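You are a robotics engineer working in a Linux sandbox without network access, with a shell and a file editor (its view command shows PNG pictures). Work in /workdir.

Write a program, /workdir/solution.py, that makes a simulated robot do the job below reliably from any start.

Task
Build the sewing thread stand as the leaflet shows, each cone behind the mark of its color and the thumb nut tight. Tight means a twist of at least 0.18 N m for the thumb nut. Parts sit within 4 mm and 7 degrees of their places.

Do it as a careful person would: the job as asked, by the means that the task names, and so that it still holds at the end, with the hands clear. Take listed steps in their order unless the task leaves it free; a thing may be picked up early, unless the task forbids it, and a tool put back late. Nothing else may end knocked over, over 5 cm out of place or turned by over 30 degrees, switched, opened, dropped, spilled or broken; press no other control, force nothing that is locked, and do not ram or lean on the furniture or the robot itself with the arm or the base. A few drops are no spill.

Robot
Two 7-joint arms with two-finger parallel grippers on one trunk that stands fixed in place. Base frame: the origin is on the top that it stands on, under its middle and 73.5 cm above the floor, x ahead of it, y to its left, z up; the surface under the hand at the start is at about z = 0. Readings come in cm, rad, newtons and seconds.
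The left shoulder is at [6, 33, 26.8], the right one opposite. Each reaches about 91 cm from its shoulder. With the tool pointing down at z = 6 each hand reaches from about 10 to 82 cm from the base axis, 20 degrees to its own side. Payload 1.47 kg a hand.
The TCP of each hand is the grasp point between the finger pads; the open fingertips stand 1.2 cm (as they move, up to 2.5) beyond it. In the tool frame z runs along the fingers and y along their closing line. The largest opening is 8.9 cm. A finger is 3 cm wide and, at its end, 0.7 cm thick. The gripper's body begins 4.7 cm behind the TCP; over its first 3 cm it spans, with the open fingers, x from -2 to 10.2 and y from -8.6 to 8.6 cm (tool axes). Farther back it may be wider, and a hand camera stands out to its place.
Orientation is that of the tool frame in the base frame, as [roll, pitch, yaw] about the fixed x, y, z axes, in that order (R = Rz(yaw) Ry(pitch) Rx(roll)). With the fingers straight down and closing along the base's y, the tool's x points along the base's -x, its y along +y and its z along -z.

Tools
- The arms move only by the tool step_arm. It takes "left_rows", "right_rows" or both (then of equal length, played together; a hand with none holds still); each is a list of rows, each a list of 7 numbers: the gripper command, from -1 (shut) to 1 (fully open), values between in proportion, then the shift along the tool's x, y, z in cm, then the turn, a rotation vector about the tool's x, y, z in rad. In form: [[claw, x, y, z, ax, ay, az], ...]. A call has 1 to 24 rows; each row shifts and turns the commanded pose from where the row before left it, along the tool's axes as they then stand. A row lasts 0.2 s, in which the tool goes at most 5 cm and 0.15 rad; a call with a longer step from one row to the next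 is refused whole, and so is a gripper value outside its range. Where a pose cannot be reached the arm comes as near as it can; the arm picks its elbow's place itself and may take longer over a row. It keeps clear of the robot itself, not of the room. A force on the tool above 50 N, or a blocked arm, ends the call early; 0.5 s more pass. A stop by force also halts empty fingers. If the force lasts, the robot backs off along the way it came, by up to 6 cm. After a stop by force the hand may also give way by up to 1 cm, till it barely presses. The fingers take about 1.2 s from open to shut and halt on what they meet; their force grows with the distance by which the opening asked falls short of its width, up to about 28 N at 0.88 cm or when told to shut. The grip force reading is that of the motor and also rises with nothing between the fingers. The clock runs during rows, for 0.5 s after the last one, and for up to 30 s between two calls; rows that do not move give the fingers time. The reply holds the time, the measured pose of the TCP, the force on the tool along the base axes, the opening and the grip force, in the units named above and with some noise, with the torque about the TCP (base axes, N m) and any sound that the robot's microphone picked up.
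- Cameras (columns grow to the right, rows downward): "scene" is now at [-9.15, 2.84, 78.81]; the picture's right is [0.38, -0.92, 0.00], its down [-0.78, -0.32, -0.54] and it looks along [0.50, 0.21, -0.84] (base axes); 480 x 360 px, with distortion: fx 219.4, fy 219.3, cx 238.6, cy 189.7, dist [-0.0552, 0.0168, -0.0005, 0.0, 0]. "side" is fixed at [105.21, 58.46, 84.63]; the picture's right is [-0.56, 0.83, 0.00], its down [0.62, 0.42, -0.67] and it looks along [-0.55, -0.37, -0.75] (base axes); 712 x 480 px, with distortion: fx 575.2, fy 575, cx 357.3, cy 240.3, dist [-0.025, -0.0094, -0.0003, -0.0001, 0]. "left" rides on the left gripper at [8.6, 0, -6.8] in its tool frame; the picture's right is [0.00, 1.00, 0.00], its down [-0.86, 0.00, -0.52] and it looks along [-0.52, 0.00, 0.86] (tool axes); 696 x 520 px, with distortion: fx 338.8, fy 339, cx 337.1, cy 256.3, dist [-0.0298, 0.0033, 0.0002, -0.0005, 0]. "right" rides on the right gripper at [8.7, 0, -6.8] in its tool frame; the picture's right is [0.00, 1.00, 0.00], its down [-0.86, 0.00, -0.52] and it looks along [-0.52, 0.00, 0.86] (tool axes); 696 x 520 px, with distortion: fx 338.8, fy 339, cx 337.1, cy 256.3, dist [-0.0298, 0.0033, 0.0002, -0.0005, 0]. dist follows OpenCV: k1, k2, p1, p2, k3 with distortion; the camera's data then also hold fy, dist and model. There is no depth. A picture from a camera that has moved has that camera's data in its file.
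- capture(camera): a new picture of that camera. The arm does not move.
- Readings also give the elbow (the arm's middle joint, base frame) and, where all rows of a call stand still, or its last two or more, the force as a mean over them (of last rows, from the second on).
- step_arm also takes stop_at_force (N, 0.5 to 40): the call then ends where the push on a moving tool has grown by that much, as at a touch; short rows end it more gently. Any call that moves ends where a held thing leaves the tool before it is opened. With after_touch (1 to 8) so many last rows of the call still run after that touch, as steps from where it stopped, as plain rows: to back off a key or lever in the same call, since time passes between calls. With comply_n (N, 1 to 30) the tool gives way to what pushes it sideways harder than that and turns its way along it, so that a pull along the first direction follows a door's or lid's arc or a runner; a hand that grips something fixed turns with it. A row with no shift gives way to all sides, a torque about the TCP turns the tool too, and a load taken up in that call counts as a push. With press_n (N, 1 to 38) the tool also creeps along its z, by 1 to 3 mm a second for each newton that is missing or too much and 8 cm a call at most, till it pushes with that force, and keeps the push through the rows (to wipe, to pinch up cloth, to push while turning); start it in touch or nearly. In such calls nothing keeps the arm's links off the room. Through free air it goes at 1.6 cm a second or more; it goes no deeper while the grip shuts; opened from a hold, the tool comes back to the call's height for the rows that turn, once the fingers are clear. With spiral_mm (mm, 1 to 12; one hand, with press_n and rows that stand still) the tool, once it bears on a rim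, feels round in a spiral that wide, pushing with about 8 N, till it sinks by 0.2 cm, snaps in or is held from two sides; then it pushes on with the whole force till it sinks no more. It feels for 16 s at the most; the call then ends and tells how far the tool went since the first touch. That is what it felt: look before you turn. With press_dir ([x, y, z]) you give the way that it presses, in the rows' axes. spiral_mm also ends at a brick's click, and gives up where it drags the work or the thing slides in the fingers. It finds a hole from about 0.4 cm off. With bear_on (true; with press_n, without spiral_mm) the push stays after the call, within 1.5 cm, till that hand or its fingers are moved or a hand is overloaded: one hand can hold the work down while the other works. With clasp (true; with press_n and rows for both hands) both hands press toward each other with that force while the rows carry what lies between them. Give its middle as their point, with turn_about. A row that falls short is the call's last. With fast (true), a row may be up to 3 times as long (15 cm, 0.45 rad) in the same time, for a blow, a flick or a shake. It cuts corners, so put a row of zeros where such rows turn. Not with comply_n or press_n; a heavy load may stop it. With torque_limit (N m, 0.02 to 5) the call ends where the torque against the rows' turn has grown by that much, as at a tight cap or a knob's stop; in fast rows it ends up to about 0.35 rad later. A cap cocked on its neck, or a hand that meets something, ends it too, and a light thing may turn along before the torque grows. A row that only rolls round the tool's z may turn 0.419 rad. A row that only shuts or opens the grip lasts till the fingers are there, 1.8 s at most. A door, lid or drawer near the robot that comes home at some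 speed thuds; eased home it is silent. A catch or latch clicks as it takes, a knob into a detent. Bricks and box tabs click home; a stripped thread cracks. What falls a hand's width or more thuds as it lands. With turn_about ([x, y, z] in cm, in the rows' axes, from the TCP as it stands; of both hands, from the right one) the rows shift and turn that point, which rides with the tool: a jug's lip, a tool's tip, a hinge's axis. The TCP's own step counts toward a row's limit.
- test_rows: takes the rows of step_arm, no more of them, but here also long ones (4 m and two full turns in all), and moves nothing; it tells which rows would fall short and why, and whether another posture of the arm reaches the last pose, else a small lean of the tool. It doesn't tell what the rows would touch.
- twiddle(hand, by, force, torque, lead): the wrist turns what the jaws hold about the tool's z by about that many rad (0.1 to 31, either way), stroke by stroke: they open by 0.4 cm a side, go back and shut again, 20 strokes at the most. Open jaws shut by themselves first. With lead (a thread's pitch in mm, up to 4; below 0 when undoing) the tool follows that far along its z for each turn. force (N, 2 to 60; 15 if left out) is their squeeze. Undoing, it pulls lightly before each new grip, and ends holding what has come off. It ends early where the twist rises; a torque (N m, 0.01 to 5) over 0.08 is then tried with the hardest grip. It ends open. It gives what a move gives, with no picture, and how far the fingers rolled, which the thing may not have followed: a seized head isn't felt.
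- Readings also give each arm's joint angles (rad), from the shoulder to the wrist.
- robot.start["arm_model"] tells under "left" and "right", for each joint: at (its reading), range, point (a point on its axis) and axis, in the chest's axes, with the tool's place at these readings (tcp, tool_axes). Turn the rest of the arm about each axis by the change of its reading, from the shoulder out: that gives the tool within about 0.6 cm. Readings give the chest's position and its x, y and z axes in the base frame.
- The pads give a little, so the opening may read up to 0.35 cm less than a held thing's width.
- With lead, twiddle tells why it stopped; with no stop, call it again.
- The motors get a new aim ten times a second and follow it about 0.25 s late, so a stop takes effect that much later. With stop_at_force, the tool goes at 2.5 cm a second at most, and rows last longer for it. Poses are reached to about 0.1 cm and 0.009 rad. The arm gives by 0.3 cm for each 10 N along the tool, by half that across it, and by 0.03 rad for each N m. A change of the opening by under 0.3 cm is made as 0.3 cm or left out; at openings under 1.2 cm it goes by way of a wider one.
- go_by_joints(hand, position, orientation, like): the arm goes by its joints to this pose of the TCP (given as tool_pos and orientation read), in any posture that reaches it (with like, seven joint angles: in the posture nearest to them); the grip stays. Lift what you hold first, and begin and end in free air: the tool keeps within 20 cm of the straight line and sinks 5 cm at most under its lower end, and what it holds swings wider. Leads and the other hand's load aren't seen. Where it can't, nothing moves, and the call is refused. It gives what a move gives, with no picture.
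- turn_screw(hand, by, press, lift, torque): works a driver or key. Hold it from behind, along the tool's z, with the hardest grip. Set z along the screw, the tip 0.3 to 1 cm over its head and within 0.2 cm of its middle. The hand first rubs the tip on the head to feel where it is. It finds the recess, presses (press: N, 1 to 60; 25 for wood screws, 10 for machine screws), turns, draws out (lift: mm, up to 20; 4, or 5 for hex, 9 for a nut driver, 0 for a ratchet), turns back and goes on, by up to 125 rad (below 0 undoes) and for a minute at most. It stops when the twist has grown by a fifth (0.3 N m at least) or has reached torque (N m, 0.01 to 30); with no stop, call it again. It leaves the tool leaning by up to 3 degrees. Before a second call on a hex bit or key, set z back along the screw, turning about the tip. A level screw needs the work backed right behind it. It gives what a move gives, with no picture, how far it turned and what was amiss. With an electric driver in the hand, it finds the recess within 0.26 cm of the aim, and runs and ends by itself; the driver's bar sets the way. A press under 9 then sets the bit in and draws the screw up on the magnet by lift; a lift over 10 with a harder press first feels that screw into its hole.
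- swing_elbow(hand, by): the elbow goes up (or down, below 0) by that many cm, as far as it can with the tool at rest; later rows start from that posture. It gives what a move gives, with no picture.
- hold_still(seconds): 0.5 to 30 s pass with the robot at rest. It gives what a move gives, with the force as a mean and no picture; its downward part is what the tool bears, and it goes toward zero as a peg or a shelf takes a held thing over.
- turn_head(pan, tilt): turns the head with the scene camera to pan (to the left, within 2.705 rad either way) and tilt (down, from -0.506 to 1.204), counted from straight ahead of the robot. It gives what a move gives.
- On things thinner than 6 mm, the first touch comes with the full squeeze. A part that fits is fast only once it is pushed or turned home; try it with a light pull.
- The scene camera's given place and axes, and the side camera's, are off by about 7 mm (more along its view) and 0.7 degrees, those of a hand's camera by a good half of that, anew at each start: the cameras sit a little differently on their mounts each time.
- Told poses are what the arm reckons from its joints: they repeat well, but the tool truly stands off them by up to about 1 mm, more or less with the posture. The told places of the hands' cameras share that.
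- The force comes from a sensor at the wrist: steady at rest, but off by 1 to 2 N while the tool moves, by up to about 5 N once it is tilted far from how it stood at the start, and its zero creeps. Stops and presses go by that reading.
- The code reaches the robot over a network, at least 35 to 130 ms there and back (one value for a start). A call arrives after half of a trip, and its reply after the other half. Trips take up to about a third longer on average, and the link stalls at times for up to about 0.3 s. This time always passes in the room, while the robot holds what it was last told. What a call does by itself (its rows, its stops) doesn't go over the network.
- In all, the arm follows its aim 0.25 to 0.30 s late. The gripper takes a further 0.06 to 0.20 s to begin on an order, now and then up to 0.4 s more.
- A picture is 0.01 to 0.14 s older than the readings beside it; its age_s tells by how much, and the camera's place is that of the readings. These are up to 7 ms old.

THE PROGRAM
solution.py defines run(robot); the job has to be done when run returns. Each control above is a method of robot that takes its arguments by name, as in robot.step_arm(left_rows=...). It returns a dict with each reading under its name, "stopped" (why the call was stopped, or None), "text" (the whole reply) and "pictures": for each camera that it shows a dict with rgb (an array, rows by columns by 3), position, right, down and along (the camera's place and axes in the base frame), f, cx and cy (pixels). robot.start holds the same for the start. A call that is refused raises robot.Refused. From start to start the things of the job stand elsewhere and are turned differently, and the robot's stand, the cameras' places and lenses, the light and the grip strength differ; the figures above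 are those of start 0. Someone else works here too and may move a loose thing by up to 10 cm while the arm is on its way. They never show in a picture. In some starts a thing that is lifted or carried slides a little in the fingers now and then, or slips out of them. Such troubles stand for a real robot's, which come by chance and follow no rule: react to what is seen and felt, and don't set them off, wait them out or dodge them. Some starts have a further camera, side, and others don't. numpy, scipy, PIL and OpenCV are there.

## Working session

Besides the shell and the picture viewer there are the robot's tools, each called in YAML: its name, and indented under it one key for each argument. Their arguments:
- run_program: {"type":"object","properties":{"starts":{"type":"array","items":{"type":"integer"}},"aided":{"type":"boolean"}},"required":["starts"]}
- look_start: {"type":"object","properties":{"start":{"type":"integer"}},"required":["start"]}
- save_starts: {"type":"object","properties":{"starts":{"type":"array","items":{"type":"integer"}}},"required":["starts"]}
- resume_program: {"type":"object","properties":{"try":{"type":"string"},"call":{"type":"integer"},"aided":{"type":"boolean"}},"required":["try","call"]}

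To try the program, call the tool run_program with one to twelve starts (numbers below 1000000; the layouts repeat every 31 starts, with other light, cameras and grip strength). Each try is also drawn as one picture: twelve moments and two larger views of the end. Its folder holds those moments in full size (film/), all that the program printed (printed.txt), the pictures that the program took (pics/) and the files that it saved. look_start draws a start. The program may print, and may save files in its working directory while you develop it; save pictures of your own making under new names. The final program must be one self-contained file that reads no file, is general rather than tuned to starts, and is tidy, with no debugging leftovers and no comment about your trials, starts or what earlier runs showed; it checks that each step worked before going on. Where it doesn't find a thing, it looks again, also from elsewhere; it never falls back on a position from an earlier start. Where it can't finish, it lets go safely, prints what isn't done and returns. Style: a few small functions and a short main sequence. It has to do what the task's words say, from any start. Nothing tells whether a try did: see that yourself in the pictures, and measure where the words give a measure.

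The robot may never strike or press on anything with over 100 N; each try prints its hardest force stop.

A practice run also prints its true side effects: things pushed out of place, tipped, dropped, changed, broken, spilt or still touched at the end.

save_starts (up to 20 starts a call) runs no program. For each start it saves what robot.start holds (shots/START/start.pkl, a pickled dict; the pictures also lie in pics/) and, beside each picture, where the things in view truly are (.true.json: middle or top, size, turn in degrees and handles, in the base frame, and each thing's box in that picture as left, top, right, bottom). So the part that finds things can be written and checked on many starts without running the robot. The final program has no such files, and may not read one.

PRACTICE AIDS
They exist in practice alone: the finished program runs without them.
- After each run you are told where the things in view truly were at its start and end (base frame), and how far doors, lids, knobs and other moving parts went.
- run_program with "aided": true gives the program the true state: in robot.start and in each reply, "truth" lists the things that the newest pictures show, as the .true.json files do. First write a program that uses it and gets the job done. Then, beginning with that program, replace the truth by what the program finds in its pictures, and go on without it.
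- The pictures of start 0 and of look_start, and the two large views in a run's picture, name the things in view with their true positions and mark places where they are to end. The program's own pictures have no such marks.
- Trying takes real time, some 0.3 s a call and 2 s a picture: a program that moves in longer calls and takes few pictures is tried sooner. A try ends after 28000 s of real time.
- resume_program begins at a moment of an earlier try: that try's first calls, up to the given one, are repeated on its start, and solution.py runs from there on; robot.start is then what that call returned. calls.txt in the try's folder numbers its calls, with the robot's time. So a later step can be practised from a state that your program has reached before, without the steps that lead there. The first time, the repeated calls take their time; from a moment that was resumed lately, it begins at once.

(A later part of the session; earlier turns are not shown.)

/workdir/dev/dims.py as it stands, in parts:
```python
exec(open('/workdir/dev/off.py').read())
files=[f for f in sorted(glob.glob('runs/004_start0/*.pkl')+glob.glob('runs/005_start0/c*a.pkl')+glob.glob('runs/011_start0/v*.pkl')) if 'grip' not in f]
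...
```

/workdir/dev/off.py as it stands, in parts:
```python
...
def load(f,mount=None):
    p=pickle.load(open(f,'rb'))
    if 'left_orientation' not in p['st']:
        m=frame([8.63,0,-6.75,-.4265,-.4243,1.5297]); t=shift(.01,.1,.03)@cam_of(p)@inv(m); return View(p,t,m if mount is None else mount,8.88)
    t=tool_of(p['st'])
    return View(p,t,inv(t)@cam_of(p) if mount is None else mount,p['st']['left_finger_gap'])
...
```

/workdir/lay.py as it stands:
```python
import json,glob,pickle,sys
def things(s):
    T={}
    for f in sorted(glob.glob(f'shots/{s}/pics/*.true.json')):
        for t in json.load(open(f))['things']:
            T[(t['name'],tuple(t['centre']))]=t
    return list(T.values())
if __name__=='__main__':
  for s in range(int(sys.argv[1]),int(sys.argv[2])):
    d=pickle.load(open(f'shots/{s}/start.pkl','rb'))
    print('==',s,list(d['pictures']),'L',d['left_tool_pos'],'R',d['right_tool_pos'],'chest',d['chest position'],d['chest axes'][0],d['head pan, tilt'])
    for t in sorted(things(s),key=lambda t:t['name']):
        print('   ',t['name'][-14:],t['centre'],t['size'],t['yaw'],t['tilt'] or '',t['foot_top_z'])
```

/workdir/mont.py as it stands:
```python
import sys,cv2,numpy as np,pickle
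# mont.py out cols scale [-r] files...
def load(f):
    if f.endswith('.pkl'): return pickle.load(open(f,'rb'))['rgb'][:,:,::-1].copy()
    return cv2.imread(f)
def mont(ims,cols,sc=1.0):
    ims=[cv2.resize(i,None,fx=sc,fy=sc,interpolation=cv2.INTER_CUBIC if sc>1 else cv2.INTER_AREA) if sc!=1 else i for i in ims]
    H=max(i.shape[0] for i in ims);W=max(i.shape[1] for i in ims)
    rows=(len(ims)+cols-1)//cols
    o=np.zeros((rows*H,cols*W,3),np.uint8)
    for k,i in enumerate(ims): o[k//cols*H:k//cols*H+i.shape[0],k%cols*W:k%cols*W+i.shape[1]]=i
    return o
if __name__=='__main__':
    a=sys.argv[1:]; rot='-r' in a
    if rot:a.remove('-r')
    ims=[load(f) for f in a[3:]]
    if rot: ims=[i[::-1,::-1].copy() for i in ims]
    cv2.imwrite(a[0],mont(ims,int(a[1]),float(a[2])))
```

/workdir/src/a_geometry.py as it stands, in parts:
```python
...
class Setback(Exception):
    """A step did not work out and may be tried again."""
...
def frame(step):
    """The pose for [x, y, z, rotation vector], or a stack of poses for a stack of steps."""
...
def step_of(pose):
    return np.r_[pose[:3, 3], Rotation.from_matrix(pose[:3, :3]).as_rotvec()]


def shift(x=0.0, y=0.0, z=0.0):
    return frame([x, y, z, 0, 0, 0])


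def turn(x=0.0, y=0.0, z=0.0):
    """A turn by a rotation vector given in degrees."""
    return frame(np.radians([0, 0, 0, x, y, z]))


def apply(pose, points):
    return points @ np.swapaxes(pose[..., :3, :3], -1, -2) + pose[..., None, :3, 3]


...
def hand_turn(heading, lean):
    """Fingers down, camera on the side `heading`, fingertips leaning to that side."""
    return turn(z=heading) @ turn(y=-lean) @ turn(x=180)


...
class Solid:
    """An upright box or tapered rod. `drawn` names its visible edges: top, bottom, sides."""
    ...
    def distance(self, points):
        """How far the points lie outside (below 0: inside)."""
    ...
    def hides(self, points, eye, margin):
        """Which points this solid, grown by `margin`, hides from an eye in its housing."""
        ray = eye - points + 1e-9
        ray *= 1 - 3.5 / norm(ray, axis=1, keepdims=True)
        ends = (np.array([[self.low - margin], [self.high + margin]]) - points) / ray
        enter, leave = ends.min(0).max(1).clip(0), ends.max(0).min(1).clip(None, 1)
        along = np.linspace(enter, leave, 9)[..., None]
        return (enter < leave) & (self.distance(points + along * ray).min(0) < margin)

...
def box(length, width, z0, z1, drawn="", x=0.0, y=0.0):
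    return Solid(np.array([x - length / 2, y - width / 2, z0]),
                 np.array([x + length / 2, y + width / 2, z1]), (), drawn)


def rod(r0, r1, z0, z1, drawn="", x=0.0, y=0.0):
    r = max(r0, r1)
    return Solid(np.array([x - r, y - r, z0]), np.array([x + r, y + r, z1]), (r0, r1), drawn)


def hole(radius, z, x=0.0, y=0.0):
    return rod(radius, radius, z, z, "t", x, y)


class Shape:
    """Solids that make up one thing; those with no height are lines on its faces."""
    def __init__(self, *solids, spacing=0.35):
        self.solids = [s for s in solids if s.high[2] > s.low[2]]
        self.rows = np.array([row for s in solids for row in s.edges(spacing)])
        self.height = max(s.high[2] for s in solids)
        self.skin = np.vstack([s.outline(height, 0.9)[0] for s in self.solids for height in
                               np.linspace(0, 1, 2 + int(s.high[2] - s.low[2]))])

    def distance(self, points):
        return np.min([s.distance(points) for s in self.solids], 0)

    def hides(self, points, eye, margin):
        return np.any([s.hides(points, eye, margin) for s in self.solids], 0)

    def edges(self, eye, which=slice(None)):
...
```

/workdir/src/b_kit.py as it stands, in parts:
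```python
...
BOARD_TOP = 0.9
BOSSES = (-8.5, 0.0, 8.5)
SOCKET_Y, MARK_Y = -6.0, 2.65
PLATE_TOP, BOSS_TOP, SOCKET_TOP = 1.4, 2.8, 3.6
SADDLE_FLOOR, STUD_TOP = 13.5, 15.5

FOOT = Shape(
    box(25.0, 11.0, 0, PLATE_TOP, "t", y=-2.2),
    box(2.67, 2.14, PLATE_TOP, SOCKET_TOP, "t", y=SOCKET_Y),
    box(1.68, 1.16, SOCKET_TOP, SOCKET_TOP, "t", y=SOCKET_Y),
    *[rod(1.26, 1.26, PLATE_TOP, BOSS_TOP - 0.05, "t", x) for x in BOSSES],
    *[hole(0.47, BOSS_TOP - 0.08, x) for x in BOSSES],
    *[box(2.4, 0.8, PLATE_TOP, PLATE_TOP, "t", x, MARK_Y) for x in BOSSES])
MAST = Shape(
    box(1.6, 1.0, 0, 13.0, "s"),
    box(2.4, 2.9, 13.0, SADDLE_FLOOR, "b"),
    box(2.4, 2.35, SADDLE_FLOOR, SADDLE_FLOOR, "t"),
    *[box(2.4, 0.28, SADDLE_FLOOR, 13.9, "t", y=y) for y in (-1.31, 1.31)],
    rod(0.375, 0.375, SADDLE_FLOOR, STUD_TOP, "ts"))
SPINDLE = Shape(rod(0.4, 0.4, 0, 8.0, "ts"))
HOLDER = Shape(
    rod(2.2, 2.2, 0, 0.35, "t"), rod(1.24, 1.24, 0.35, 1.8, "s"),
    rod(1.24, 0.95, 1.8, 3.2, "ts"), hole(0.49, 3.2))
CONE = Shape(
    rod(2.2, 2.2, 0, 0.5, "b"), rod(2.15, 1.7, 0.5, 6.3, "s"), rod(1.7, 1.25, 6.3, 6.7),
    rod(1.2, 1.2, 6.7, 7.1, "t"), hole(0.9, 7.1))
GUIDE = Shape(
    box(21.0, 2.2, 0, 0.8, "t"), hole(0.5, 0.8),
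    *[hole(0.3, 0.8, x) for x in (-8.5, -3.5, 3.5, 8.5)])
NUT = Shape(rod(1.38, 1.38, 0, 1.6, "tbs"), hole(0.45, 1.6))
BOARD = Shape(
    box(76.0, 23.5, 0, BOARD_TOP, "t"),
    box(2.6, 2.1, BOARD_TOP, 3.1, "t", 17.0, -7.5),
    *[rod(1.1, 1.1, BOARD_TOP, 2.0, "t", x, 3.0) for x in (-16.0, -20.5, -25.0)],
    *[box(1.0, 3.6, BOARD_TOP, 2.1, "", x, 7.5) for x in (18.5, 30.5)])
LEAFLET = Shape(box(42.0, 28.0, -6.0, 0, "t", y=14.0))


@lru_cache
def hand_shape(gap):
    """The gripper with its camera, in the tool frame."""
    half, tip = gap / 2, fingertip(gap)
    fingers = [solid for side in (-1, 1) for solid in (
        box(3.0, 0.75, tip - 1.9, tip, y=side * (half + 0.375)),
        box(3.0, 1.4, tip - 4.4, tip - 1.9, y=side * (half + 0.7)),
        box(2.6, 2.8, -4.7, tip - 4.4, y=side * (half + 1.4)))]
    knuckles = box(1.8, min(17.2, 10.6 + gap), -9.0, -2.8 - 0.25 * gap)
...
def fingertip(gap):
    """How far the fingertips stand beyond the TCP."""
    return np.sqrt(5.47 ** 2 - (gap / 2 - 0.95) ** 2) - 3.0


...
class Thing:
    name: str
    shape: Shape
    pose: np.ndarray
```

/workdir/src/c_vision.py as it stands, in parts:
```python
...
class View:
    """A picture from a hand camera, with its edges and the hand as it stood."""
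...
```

View /tmp/a.png

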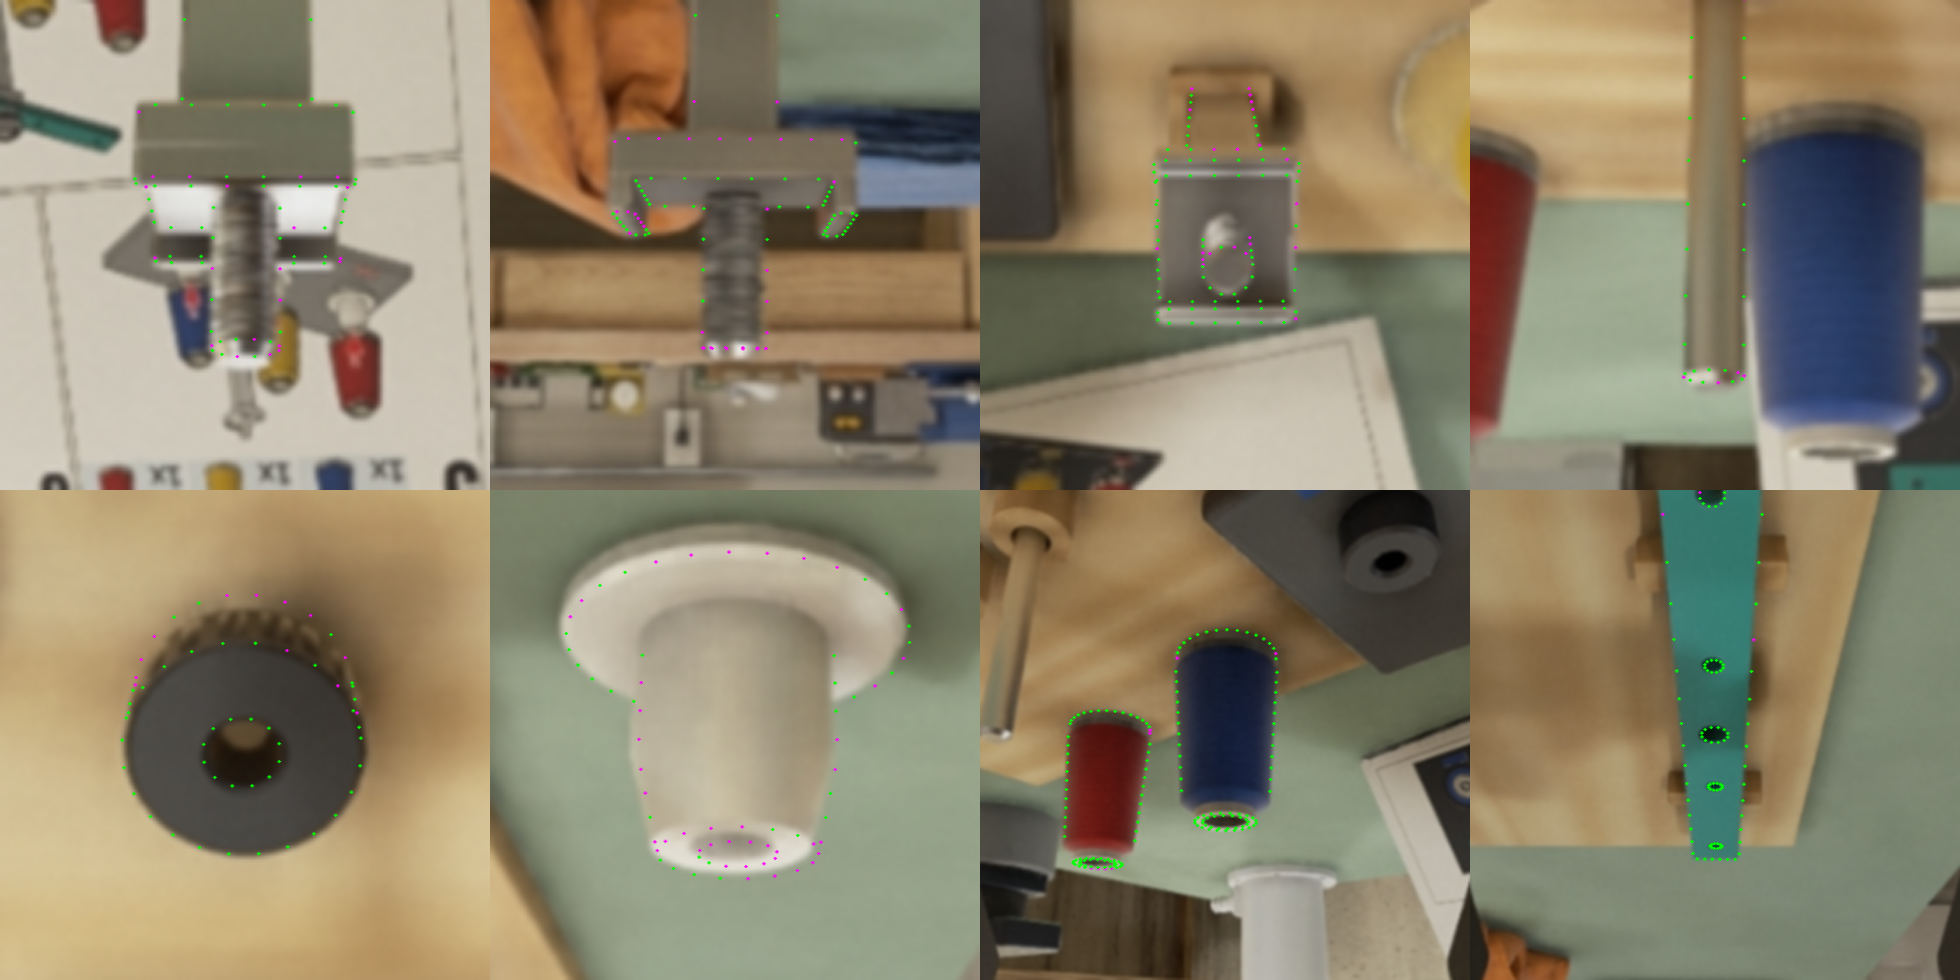

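```bash
cd /workdir; python - <<'E'
s=open('src/b_kit.py').read()
a=s.index('FOOT = Shape('); b=s.index('@lru_cache')
s=s[:a]+'''FOOT = Shape(
    box(25.0, 11.2, 0, 1.2, "t", y=-2.13), box(24.4, 10.6, 1.2, PLATE_TOP, y=-2.13),
    box(2.66, 2.15, PLATE_TOP, 3.57, "t", y=SOCKET_Y), box(1.67, 1.19, 3.57, 3.57, "t", y=SOCKET_Y),
    *[rod(1.22, 1.22, PLATE_TOP, 2.67, "t", x) for x in BOSSES],
    *[hole(0.45, 2.67, x) for x in BOSSES],
    *[box(2.43, 0.83, PLATE_TOP, PLATE_TOP, "t", x, MARK_Y) for x in BOSSES])
MAST = Shape(
    box(1.58, 1.0, 0, 13.0, "bs"),
    box(2.4, 2.86, 13.0, SADDLE_FLOOR, "b"),
    box(2.4, 2.34, SADDLE_FLOOR, SADDLE_FLOOR, "t"),
    *[box(2.4, 0.26, SADDLE_FLOOR, 13.9, "t", y=y) for y in (-1.3, 1.3)],
    rod(0.39, 0.39, SADDLE_FLOOR, 15.42, "ts"))
SPINDLE = Shape(rod(0.4, 0.4, 0, 7.92, "bts"))
HOLDER = Shape(
    rod(2.21, 2.21, 0, 0.35, "t"), rod(1.23, 1.23, 0.35, 1.8, "s"),
    rod(1.23, 0.96, 1.8, 3.2, "ts"), hole(0.47, 3.2))
CONE = Shape(
    rod(2.14, 2.14, 0, 0.5, "b"), rod(2.16, 1.69, 0.5, 6.3, "s"), rod(1.69, 1.2, 6.3, 6.7),
    rod(1.17, 1.17, 6.7, 7.15, "t"), hole(0.87, 7.15))
GUIDE = Shape(
    box(21.0, 2.2, 0, 0.8, "t"), hole(0.45, 0.8),
    *[hole(0.27, 0.8, x) for x in (-9.0, -3.5, 3.5, 9.0)])
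NUT = Shape(rod(1.0, 1.0, 0, 0.4), rod(1.39, 1.39, 0.4, 1.6, "ts"), hole(0.45, 1.6), spacing=0.25)
BOARD = Shape(
    box(76.0, 23.5, 0, BOARD_TOP, "t"),
    box(2.7, 2.2, BOARD_TOP, 3.1, "t", 17.0, -7.5),
    *[rod(1.14, 1.14, BOARD_TOP, 1.85, "t", x, 3.0) for x in (-16.0, -20.5, -25.0)],
    *[box(1.0, 3.6, BOARD_TOP, 2.1, "", x, 7.5) for x in (18.5, 30.5)])
LEAFLET = Shape(box(42.0, 30.0, -8.0, 0, "t", y=15.0))
LEAFLET_SLOPE = 60.4
TABLE = Shape(box(200.0, 200.0, -5.0, 0, "t"))
PILLAR = Shape(rod(6.4, 6.4, 0, 2.0, "t"), rod(5.2, 5.2, 2.0, 16.0), rod(6.5, 6.5, 16.0, 33.0))


@dataclass(eq=False)
class Kind:
    """How a kind of part is handled."""
    shape: Shape
    width: float        # between the fingers
    tips: tuple         # heights of the fingertips over its underside, the best first
    leans: tuple        # leans of the hand, the best first
    depth: float        # how far it sinks into or over what takes it
    round: bool = True
    along: float = 0.0  # how far from its middle it is gripped


KINDS = {
    "mast": Kind(MAST, 2.9, (11.9,), (0, 15, 30, -15), 2.2, round=False),
    "spindle": Kind(SPINDLE, 0.8, (5.0,), (15, 25, 5, 35, 45, -15), 1.4),
    "holder": Kind(HOLDER, 2.45, (0.7, 1.1), (25, 35, 15, 45, 55, 0, -15), 6.6),
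    "cone": Kind(CONE, 3.8, (3.2, 4.2), (20, 30, 10, 0, 40, -15, 50), 6.1),
    "guide": Kind(GUIDE, 2.2, (-0.3, 0.25), (10, 0, 20, -10), 2.0, round=False, along=3.2),
    "nut": Kind(NUT, 2.75, (0.4,), (0, 10, -10, 20, -20, 30, 45), 0.5)}


'''+s[b:]
s=s.replace('''    name: str
    shape: Shape
    pose: np.ndarray
''','''    name: str
    shape: Shape
    pose: np.ndarray
    colour: str = ""
''')
open('src/b_kit.py','w').write(s)
s=open('src/a_geometry.py').read()
s=s.replace('''        self.height = max(s.high[2] for s in solids)
''','''        self.bounds = Solid(np.min([s.low for s in solids], 0), np.max([s.high for s in solids], 0), (), "")
        self.height = self.bounds.high[2]
''')
s=s.replace('''        return np.any([s.hides(points, eye, margin) for s in self.solids], 0)
''','''        hidden = self.bounds.hides(points, eye, margin + 0.2)
        if hidden.any():
            hidden[hidden] = np.any([s.hides(points[hidden], eye, margin) for s in self.solids], 0)
        return hidden
''')
s=s.replace('''        along = np.linspace(enter, leave, 9)[..., None]
''','''        if not self.radii:
            return enter < leave
        along = np.linspace(enter, leave, 9)[..., None]
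''')
open('src/a_geometry.py','w').write(s)
E
cat > src/e_arm.py <<'E'
# ----------------------------------------------------------------- the arms

FULL_GAP = 8.9


class Arm:
    """One arm: its readings, its kinematics and its moves."""

    def __init__(self, robot, side):
        self.robot, self.side, self.state = robot, side, robot.start
        model = robot.start["arm_model"][side]
        chest = pose_from(robot.start["chest position"], robot.start["chest axes"])
        self.points = apply(chest, np.array(model["point"]))
        self.axes = model["axis"] / norm(model["axis"], axis=1, keepdims=True) @ chest[:3, :3].T
        self.model_joints, self.model_tool = np.array(model["at"]), chest @ pose_from(model["tcp"], model["tool_axes"])
        self.limits = np.array(model["range"]) + [0.06, -0.06]
        camera = robot.start["pictures"][side]
        self.mount = inv(self.pose) @ pose_from(camera["position"], [camera[k] for k in ("right", "down", "along")])
        self.opening, self.held = FULL_GAP, None

    @property
    def pose(self):
        axes = Rotation.from_euler("xyz", self.state[self.side + "_orientation"]).as_matrix()
        return pose_from(self.state[self.side + "_tool_pos"], axes.T)

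    @property
    def gap(self):
        return self.state[self.side + "_finger_gap"]

    @property
    def joints(self):
        return np.array(self.state[self.side + "_joint angles"])

    def forward(self, joints):
        """The tool's pose, and a point and the axis of each joint."""
        turns = Rotation.from_rotvec(self.axes * (joints - self.model_joints)[:, None]).as_matrix()
        moved, offset, points, axes = np.eye(3), np.zeros(3), [], []
        for point, axis, rotation in zip(self.points, self.axes, turns):
            points.append(moved @ point + offset)
            axes.append(moved @ axis)
            offset, moved = offset + moved @ (point - rotation @ point), moved @ rotation
        return pose_from(offset, moved.T) @ self.model_tool, np.array(points), np.array(axes)

    def solve(self, pose):
        """Joint angles for a pose with the elbow up, or None."""
        wrist = pose[:3, 3] - 18 * pose[:3, 2] - self.points[0]
        reach = np.clip(norm(wrist[:2]), 20, 70)
        joints = np.array([np.arctan2(wrist[1], wrist[0]) * self.axes[0, 2],
                           (reach - 45) / 28, 0, 3.4 - reach / 32, 0, 1.2, 0])
        tool, _, axes = self.forward(joints)
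        joints[6] = np.arctan2(*(pose[:3, 0] @ tool[:3, [1, 0]])) * np.sign(axes[6] @ tool[:3, 2])
        ease = np.array([1, 1, 0.15, 1, 1, 1, 1])
        for _ in range(25):
            tool, points, axes = self.forward(joints)
            error = np.r_[(pose - tool)[:3, 3] / 30, step_of(pose @ inv(tool))[3:]]
            if np.abs(error).max() < 5e-4:
                return joints
            slopes = np.r_[np.cross(axes, tool[:3, 3] - points).T / 30, axes.T] * ease
            change = ease * (slopes.T @ np.linalg.solve(slopes @ slopes.T + 1e-4 * np.eye(6), error))
            joints = np.clip(joints + change / max(1, 2 * np.abs(change).max()), *self.limits.T)
        return None

    def links(self, joints):
        """Points along the arm from the elbow to the hand."""
        tool, points, _ = self.forward(joints)
        knots = [points[3], points[4], *apply(tool, np.array([[0, 0, -25], [0, 0, -17]]))]
        return np.vstack([np.linspace(a, b, n) for a, b, n in zip(knots, knots[1:], (10, 3, 3))])

    def record(self, reply):
        self.state = reply
        if self.held:
            self.held.pose = self.pose @ self.in_hand
        return reply["stopped"]

    def hold(self, thing, in_hand):
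        self.held, self.in_hand = thing, in_hand
        thing.pose = self.pose @ in_hand

    def swing(self, pose, joints):
        """Go by the joints, through free air."""
        angles = Rotation.from_matrix(pose[:3, :3]).as_euler("xyz")
        try:
            stopped = self.record(self.robot.go_by_joints(
                hand=self.side, position=pose[:3, 3].tolist(), orientation=angles.tolist(), like=joints.tolist()))
        except self.robot.Refused as refusal:
            raise Setback(f"the {self.side} arm refused a move: {refusal}") from None
        if stopped:
            raise Setback(f"the {self.side} arm was stopped: {stopped}")

    def slide(self, pose, pace=2.0, force=None):
        """Go in a straight line, `pace` cm a row; tells why it stopped early, if it did."""
        step = step_of(inv(self.pose) @ pose)
        count = int(max(norm(step[:3]) / pace, norm(step[3:]) / 0.08) + 0.999) or 1
        poses = frame(np.linspace(0, 1, count + 1)[:, None] * step)
        rows = [[self.claw(), *step_of(inv(a) @ b).tolist()] for a, b in zip(poses, poses[1:])]
        guard = {"stop_at_force": force} if force else {}
        for first in range(0, count, 24):
            stopped = self.record(self.robot.step_arm(**{self.side + "_rows": rows[first:first + 24]}, **guard))
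            if stopped:
                return stopped
        return None

    def claw(self):
        return float(2 * self.opening / FULL_GAP - 1)

    def grip(self, opening):
        self.opening = opening
        self.record(self.robot.step_arm(**{self.side + "_rows": [[self.claw(), 0, 0, 0, 0, 0, 0]]}))

    def look(self):
        self.record(self.robot.hold_still(seconds=0.5))
        return View(self.robot.capture(camera=self.side)["pictures"][self.side], self.pose, self.mount, self.gap)


def pose_from(position, axes):
    pose = np.eye(4)
    u, _, v = np.linalg.svd(np.transpose(axes))
    pose[:3, :3], pose[:3, 3] = u @ v, position
    return pose


E
cat > src/f_plan.py <<'E'
# ----------------------------------------------------------------- planning

def crowding(points, margins, obstacles):
    """Near 0 in free space; infinite where a point is nearer to a thing than its margin."""
    total = 0.0
    for thing in obstacles:
        local = apply(inv(thing.pose), points)
        near = thing.shape.bounds.distance(local) < 4 * margins
        room = np.min(thing.shape.distance(local[near]) / margins[near], initial=4.0)
        if room < 1:
            return np.inf
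        total += room ** -2 - 1 / 16
    return total


def hand_crowding(poses, gap, obstacles):
    skin = hand_shape(round(gap, 1)).skin
    margins = np.interp(skin[:, 2], [-8, -1.5], [0.8, 0.2])
    return crowding(np.vstack([apply(pose, skin) for pose in poses]), np.tile(margins, len(poses)), obstacles)


def strain(arm, pose, obstacles):
    """How awkward a pose is for the arm; infinite if it is out of reach or blocked."""
    joints = arm.solve(pose)
    if joints is None:
        return np.inf
    links = arm.links(joints)
    to_limit = np.abs(arm.limits - joints[:, None]).min(1)
    awkward = np.exp(-4 * to_limit).sum() + np.exp(-6 * abs(joints[5])) + np.exp(4 * (0.45 - joints[3]))
    return awkward + abs(joints[2]) + 0.3 * crowding(links, np.full(len(links), 6.0), obstacles)


def between(a, b, spacing=2.5):
    step = step_of(inv(a) @ b)
    return list(a @ frame(np.linspace(0, 1, 2 + int(norm(step[:3]) / spacing))[:, None] * step))


def grasp(kind, lean, tips, heading):
    """The tool's pose in the part's frame: its axis runs through the lowest corner of the pads."""
    contact = np.array([-1.1 * np.clip(lean / 45, -1, 1), 0, fingertip(kind.width) - 0.4])
    angle = np.radians(abs(lean))
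    height = tips + 0.4 * np.cos(angle) + (1.5 - abs(contact[0])) * np.sin(angle)
    return turn(z=heading) @ shift(-kind.along, 0, height) @ hand_turn(0, lean) @ shift(*-contact)


def backed_off(pose):
    return shift(z=3.5) @ pose @ shift(z=-6.5)


def hovering(pose, depth, side):
    """Above and beside a place, so that the camera sees it past the held part."""
    across = pose[:3, 1]
    ahead = np.cross([0, 0, 1], across)
    return shift(*(3.5 * side * across - 4.0 * ahead + [0, 0, depth + 2.0])) @ pose


def headings(kind):
    return range(0, 360, 15) if kind.round else (0, 180)


def best_of(arm, options, gap, obstacles):
    """Of options (result, the tool's way), the one with most room and ease, and its cost."""
    costs = [hand_crowding([pose for leg in zip(way, way[1:]) for pose in between(*leg)], gap, obstacles)
             if np.isfinite(hand_crowding(way[-1:], gap, obstacles)) else np.inf for _, way in options]
    best = None, np.inf
    for k in np.argsort(costs):
        cost = costs[k]
        for pose in options[k][1][::-1]:
            cost += strain(arm, pose, obstacles) / len(options[k][1]) if cost < best[1] else 0
        if cost < best[1]:
            best = options[k][0], cost
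    return best


def plan_take(arm, thing, lean, tips, obstacles):
    kind = KINDS[thing.name]
    grasps = [grasp(kind, lean, tips, heading) for heading in headings(kind)]
    tools = [thing.pose @ g for g in grasps]
    ways = [[backed_off(tool), tool, shift(z=3.0) @ tool, tool] for tool in tools]
    return best_of(arm, list(zip(grasps, ways)), kind.width + 2.0, obstacles)


def plan_put(arm, kind, held, place, obstacles):
    """The part's pose at its place, turned to suit the hand, and the side to hover on."""
    options = []
    for heading, side in product(headings(kind), (1, -1)):
        tool = place @ turn(z=heading) @ inv(held)
        way = [hovering(tool, kind.depth, side), shift(z=kind.depth + 1.0) @ tool, tool, backed_off(tool), tool]
        options.append(((heading, side), way))
    return best_of(arm, options, kind.width + 1.4, obstacles)


def plan_carry(arm, thing, place, obstacles):
    """A grasp with which the arm can both take the thing and put it at `place`, or None."""
    kind, best = KINDS[thing.name], (None, np.inf)
    others = [other for other in obstacles if other is not thing]
    for rank, (tips, lean) in enumerate(product(kind.tips, kind.leans)):
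        if best[1] < 0.25 * rank + 0.5:
            break
        tool, cost = plan_take(arm, thing, lean, tips, others)
        if cost < best[1]:
            cost += 0.25 * rank + plan_put(arm, kind, inv(tool), place, others)[1]
            best = min(best, (tool, cost), key=lambda option: option[1])
    return best[0]


E
cat > dev/t3.py <<'E'
exec(open('/workdir/dev/off.py').read())
from lay import things as truth
import types
def world(s):
    T=truth(s); st=pickle.load(open(f'shots/{s}/start.pkl','rb')); g=lambda n:[t for t in T if n in t['name']]
    b=[t for t in g('parts board')][0]; by=(b['yaw']+90)%180-90; B=shift(*b['centre'][:2])@turn(z=by)
    f=g('foot')[0]; fy={6:-104,8:177,11:-71,15:-96,28:-136,29:104}.get(s%31,by); F=shift(*f['centre'][:2],.9)@turn(z=fy)@shift(y=2.07)
    l=(g('leaflet') or [dict(centre=[51,-8.4],yaw=179)])[0]; L=shift(*l['centre'][:2])@turn(z=(l['yaw']+90)%180+90)@shift(y=-9.65,z=.3)@turn(x=LEAFLET_SLOPE)
    W=[Thing('table',TABLE,np.eye(4)),Thing('board',BOARD,B),Thing('foot',FOOT,F),Thing('leaflet',LEAFLET,L)]+[Thing('pillar',PILLAR,shift(x,y)) for x,y in((6,33),(6,-33),(0,0))]
    for n,k in (('mast','mast'),('spindle','spindle'),('holder','holder'),('mini','cone'),('guide','guide'),('nut','nut')):
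        for t in g(n):
            sh=KINDS[k].shape; R=turn(z=by)
            if t['tilt']>5:
                c=(inv(B)@[*t['centre'],1])[:2]; a=(0 if c[0]>0 else 180) if abs(c[0])-38>abs(c[1])-11.75 else (90 if c[1]>0 else -90); R=turn(z=by+a)@turn(y=t['tilt'])
            W.append(Thing(k,sh,shift(*t['centre'])@R@shift(z=-sh.height/2),t['name'].split()[0]))
    r=types.SimpleNamespace(start=st)
    return W,Arm(r,'left'),Arm(r,'right'),F
if __name__=='__main__':
  for s in eval(sys.argv[1]):
    W,A,Rr,F=world(s); t0=time.time(); o=''
    for k,places in (('mast',[shift(0,-6,1.4)]),('spindle',[shift(x,0,1.4) for x in(0,8.5,-8.5)]),('holder',[shift(x,0,2.8) for x in(0,8.5,-8.5)]),('cone',[shift(x,0,3.3) for x in(0,8.5,-8.5)]),('guide',[shift(0,-6,14.9)]),('nut',[shift(0,-6,16.4)])):
        P=[t for t in W if t.name==k]
        if k=='cone': P.sort(key=lambda t:['yellow','red','blue'].index(t.colour))
        if k=='spindle': P.sort(key=lambda t:-t.pose[0,3])
        o+=' '+k[0].upper()
        for t,p in zip(P,places):
            g=plan_carry(A,t,F@p,W)
            if g is None: o+=' NONE(%.0f,%.0f)'%tuple(t.pose[:2,3])
            else: o+=' %d'%round(np.degrees(np.arcsin(g[2,0])))
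            t.pose=F@p
    print(s,o,'%.0fs'%(time.time()-t0),flush=True)
E
export OMP_NUM_THREADS=1 OPENBLAS_NUM_THREADS=1; timeout 550 python dev/t3.py 'range(0,31,2)' > /tmp/o1 & timeout 550 python dev/t3.py 'range(1,31,2)' > /tmp/o2; wait; sort -n /tmp/o1 /tmp/o2
```

```text
0  M 0 S 15 15 15 H 35 25 45 C 20 20 20 G 10 N -20 30s
1  M 0 S 15 15 15 H 25 25 25 C 20 20 20 G 10 N -20 31s
2  M 0 S 15 15 15 H 25 25 25 C 20 20 20 G 10 N -20 27s
3  M 0 S 15 15 15 H 35 25 35 C 20 20 20 G 10 N -20 33s
4  M 0 S 15 15 15 H NONE(87,10) 25 25 C 20 20 20 G 10 N -20 28s
5  M 0 S 15 15 15 H 25 25 25 C 20 20 20 G 10 N 0 22s
6  M 0 S 15 15 15 H 35 25 25 C 20 20 20 G 10 N -20 29s
7  M 0 S 15 15 15 H 25 25 25 C 20 20 20 G 10 N -20 25s
8  M 0 S 15 15 15 H 25 25 25 C 20 20 20 G 10 N -20 25s
9  M 0 S 15 15 15 H 25 NONE(81,6) 25 C 20 20 20 G 10 N -20 29s
10  M 0 S 15 15 15 H 25 25 25 C 20 20 20 G 10 N -20 24s
11  M 0 S 15 15 15 H NONE(85,8) 25 25 C 20 20 20 G 10 N -20 30s
12  M 0 S 15 15 15 H 25 25 25 C 30 20 20 G 10 N -10 24s
13  M 0 S 15 15 15 H 35 25 25 C 20 20 20 G 10 N -10 25s
14  M 0 S 15 15 15 H 35 25 25 C 20 20 20 G 10 N -20 25s
15  M 15 S 15 15 15 H 25 25 25 C 20 20 20 G 10 N -10 24s
16  M 0 S 15 15 15 H 25 35 35 C 30 20 20 G 10 N -20 27s
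17  M 0 S 15 15 15 H 25 25 25 C 20 20 20 G 10 N -20 24s
18  M 0 S 15 15 15 H 25 25 35 C 20 20 20 G 10 N -20 26s
19  M 0 S 15 15 15 H 45 25 25 C 20 20 20 G 10 N -20 31s
20  M 0 S 15 15 15 H 25 25 35 C 20 20 20 G 10 N -20 30s
21  M 0 S 15 15 15 H 25 25 25 C 30 20 20 G 10 N 10 23s
22  M 0 S 15 15 15 H 25 25 25 C 20 20 20 G 10 N 30 22s
23  M 0 S 15 15 15 H 25 25 25 C 20 20 20 G 10 N -20 29s
24  M 0 S 15 15 15 H 35 25 25 C 20 20 20 G 10 N -20 25s
25  M 0 S 15 15 15 H 25 25 25 C 20 20 20 G 10 N -20 26s
26  M 0 S 15 15 15 H 25 25 25 C 20 20 20 G 10 N 10 23s
27  M 0 S 15 15 15 H 55 25 25 C 30 20 20 G 10 N -20 30s
28  M 0 S 15 15 15 H NONE(86,7) 25 25 C 20 20 20 G 10 N -10 31s
29  M 0 S 15 15 15 H 25 25 25 C 30 20 20 G 10 N -20 28s
30  M 0 S 15 15 15 H 25 25 25 C 20 20 20 G 10 N 30 22s
```

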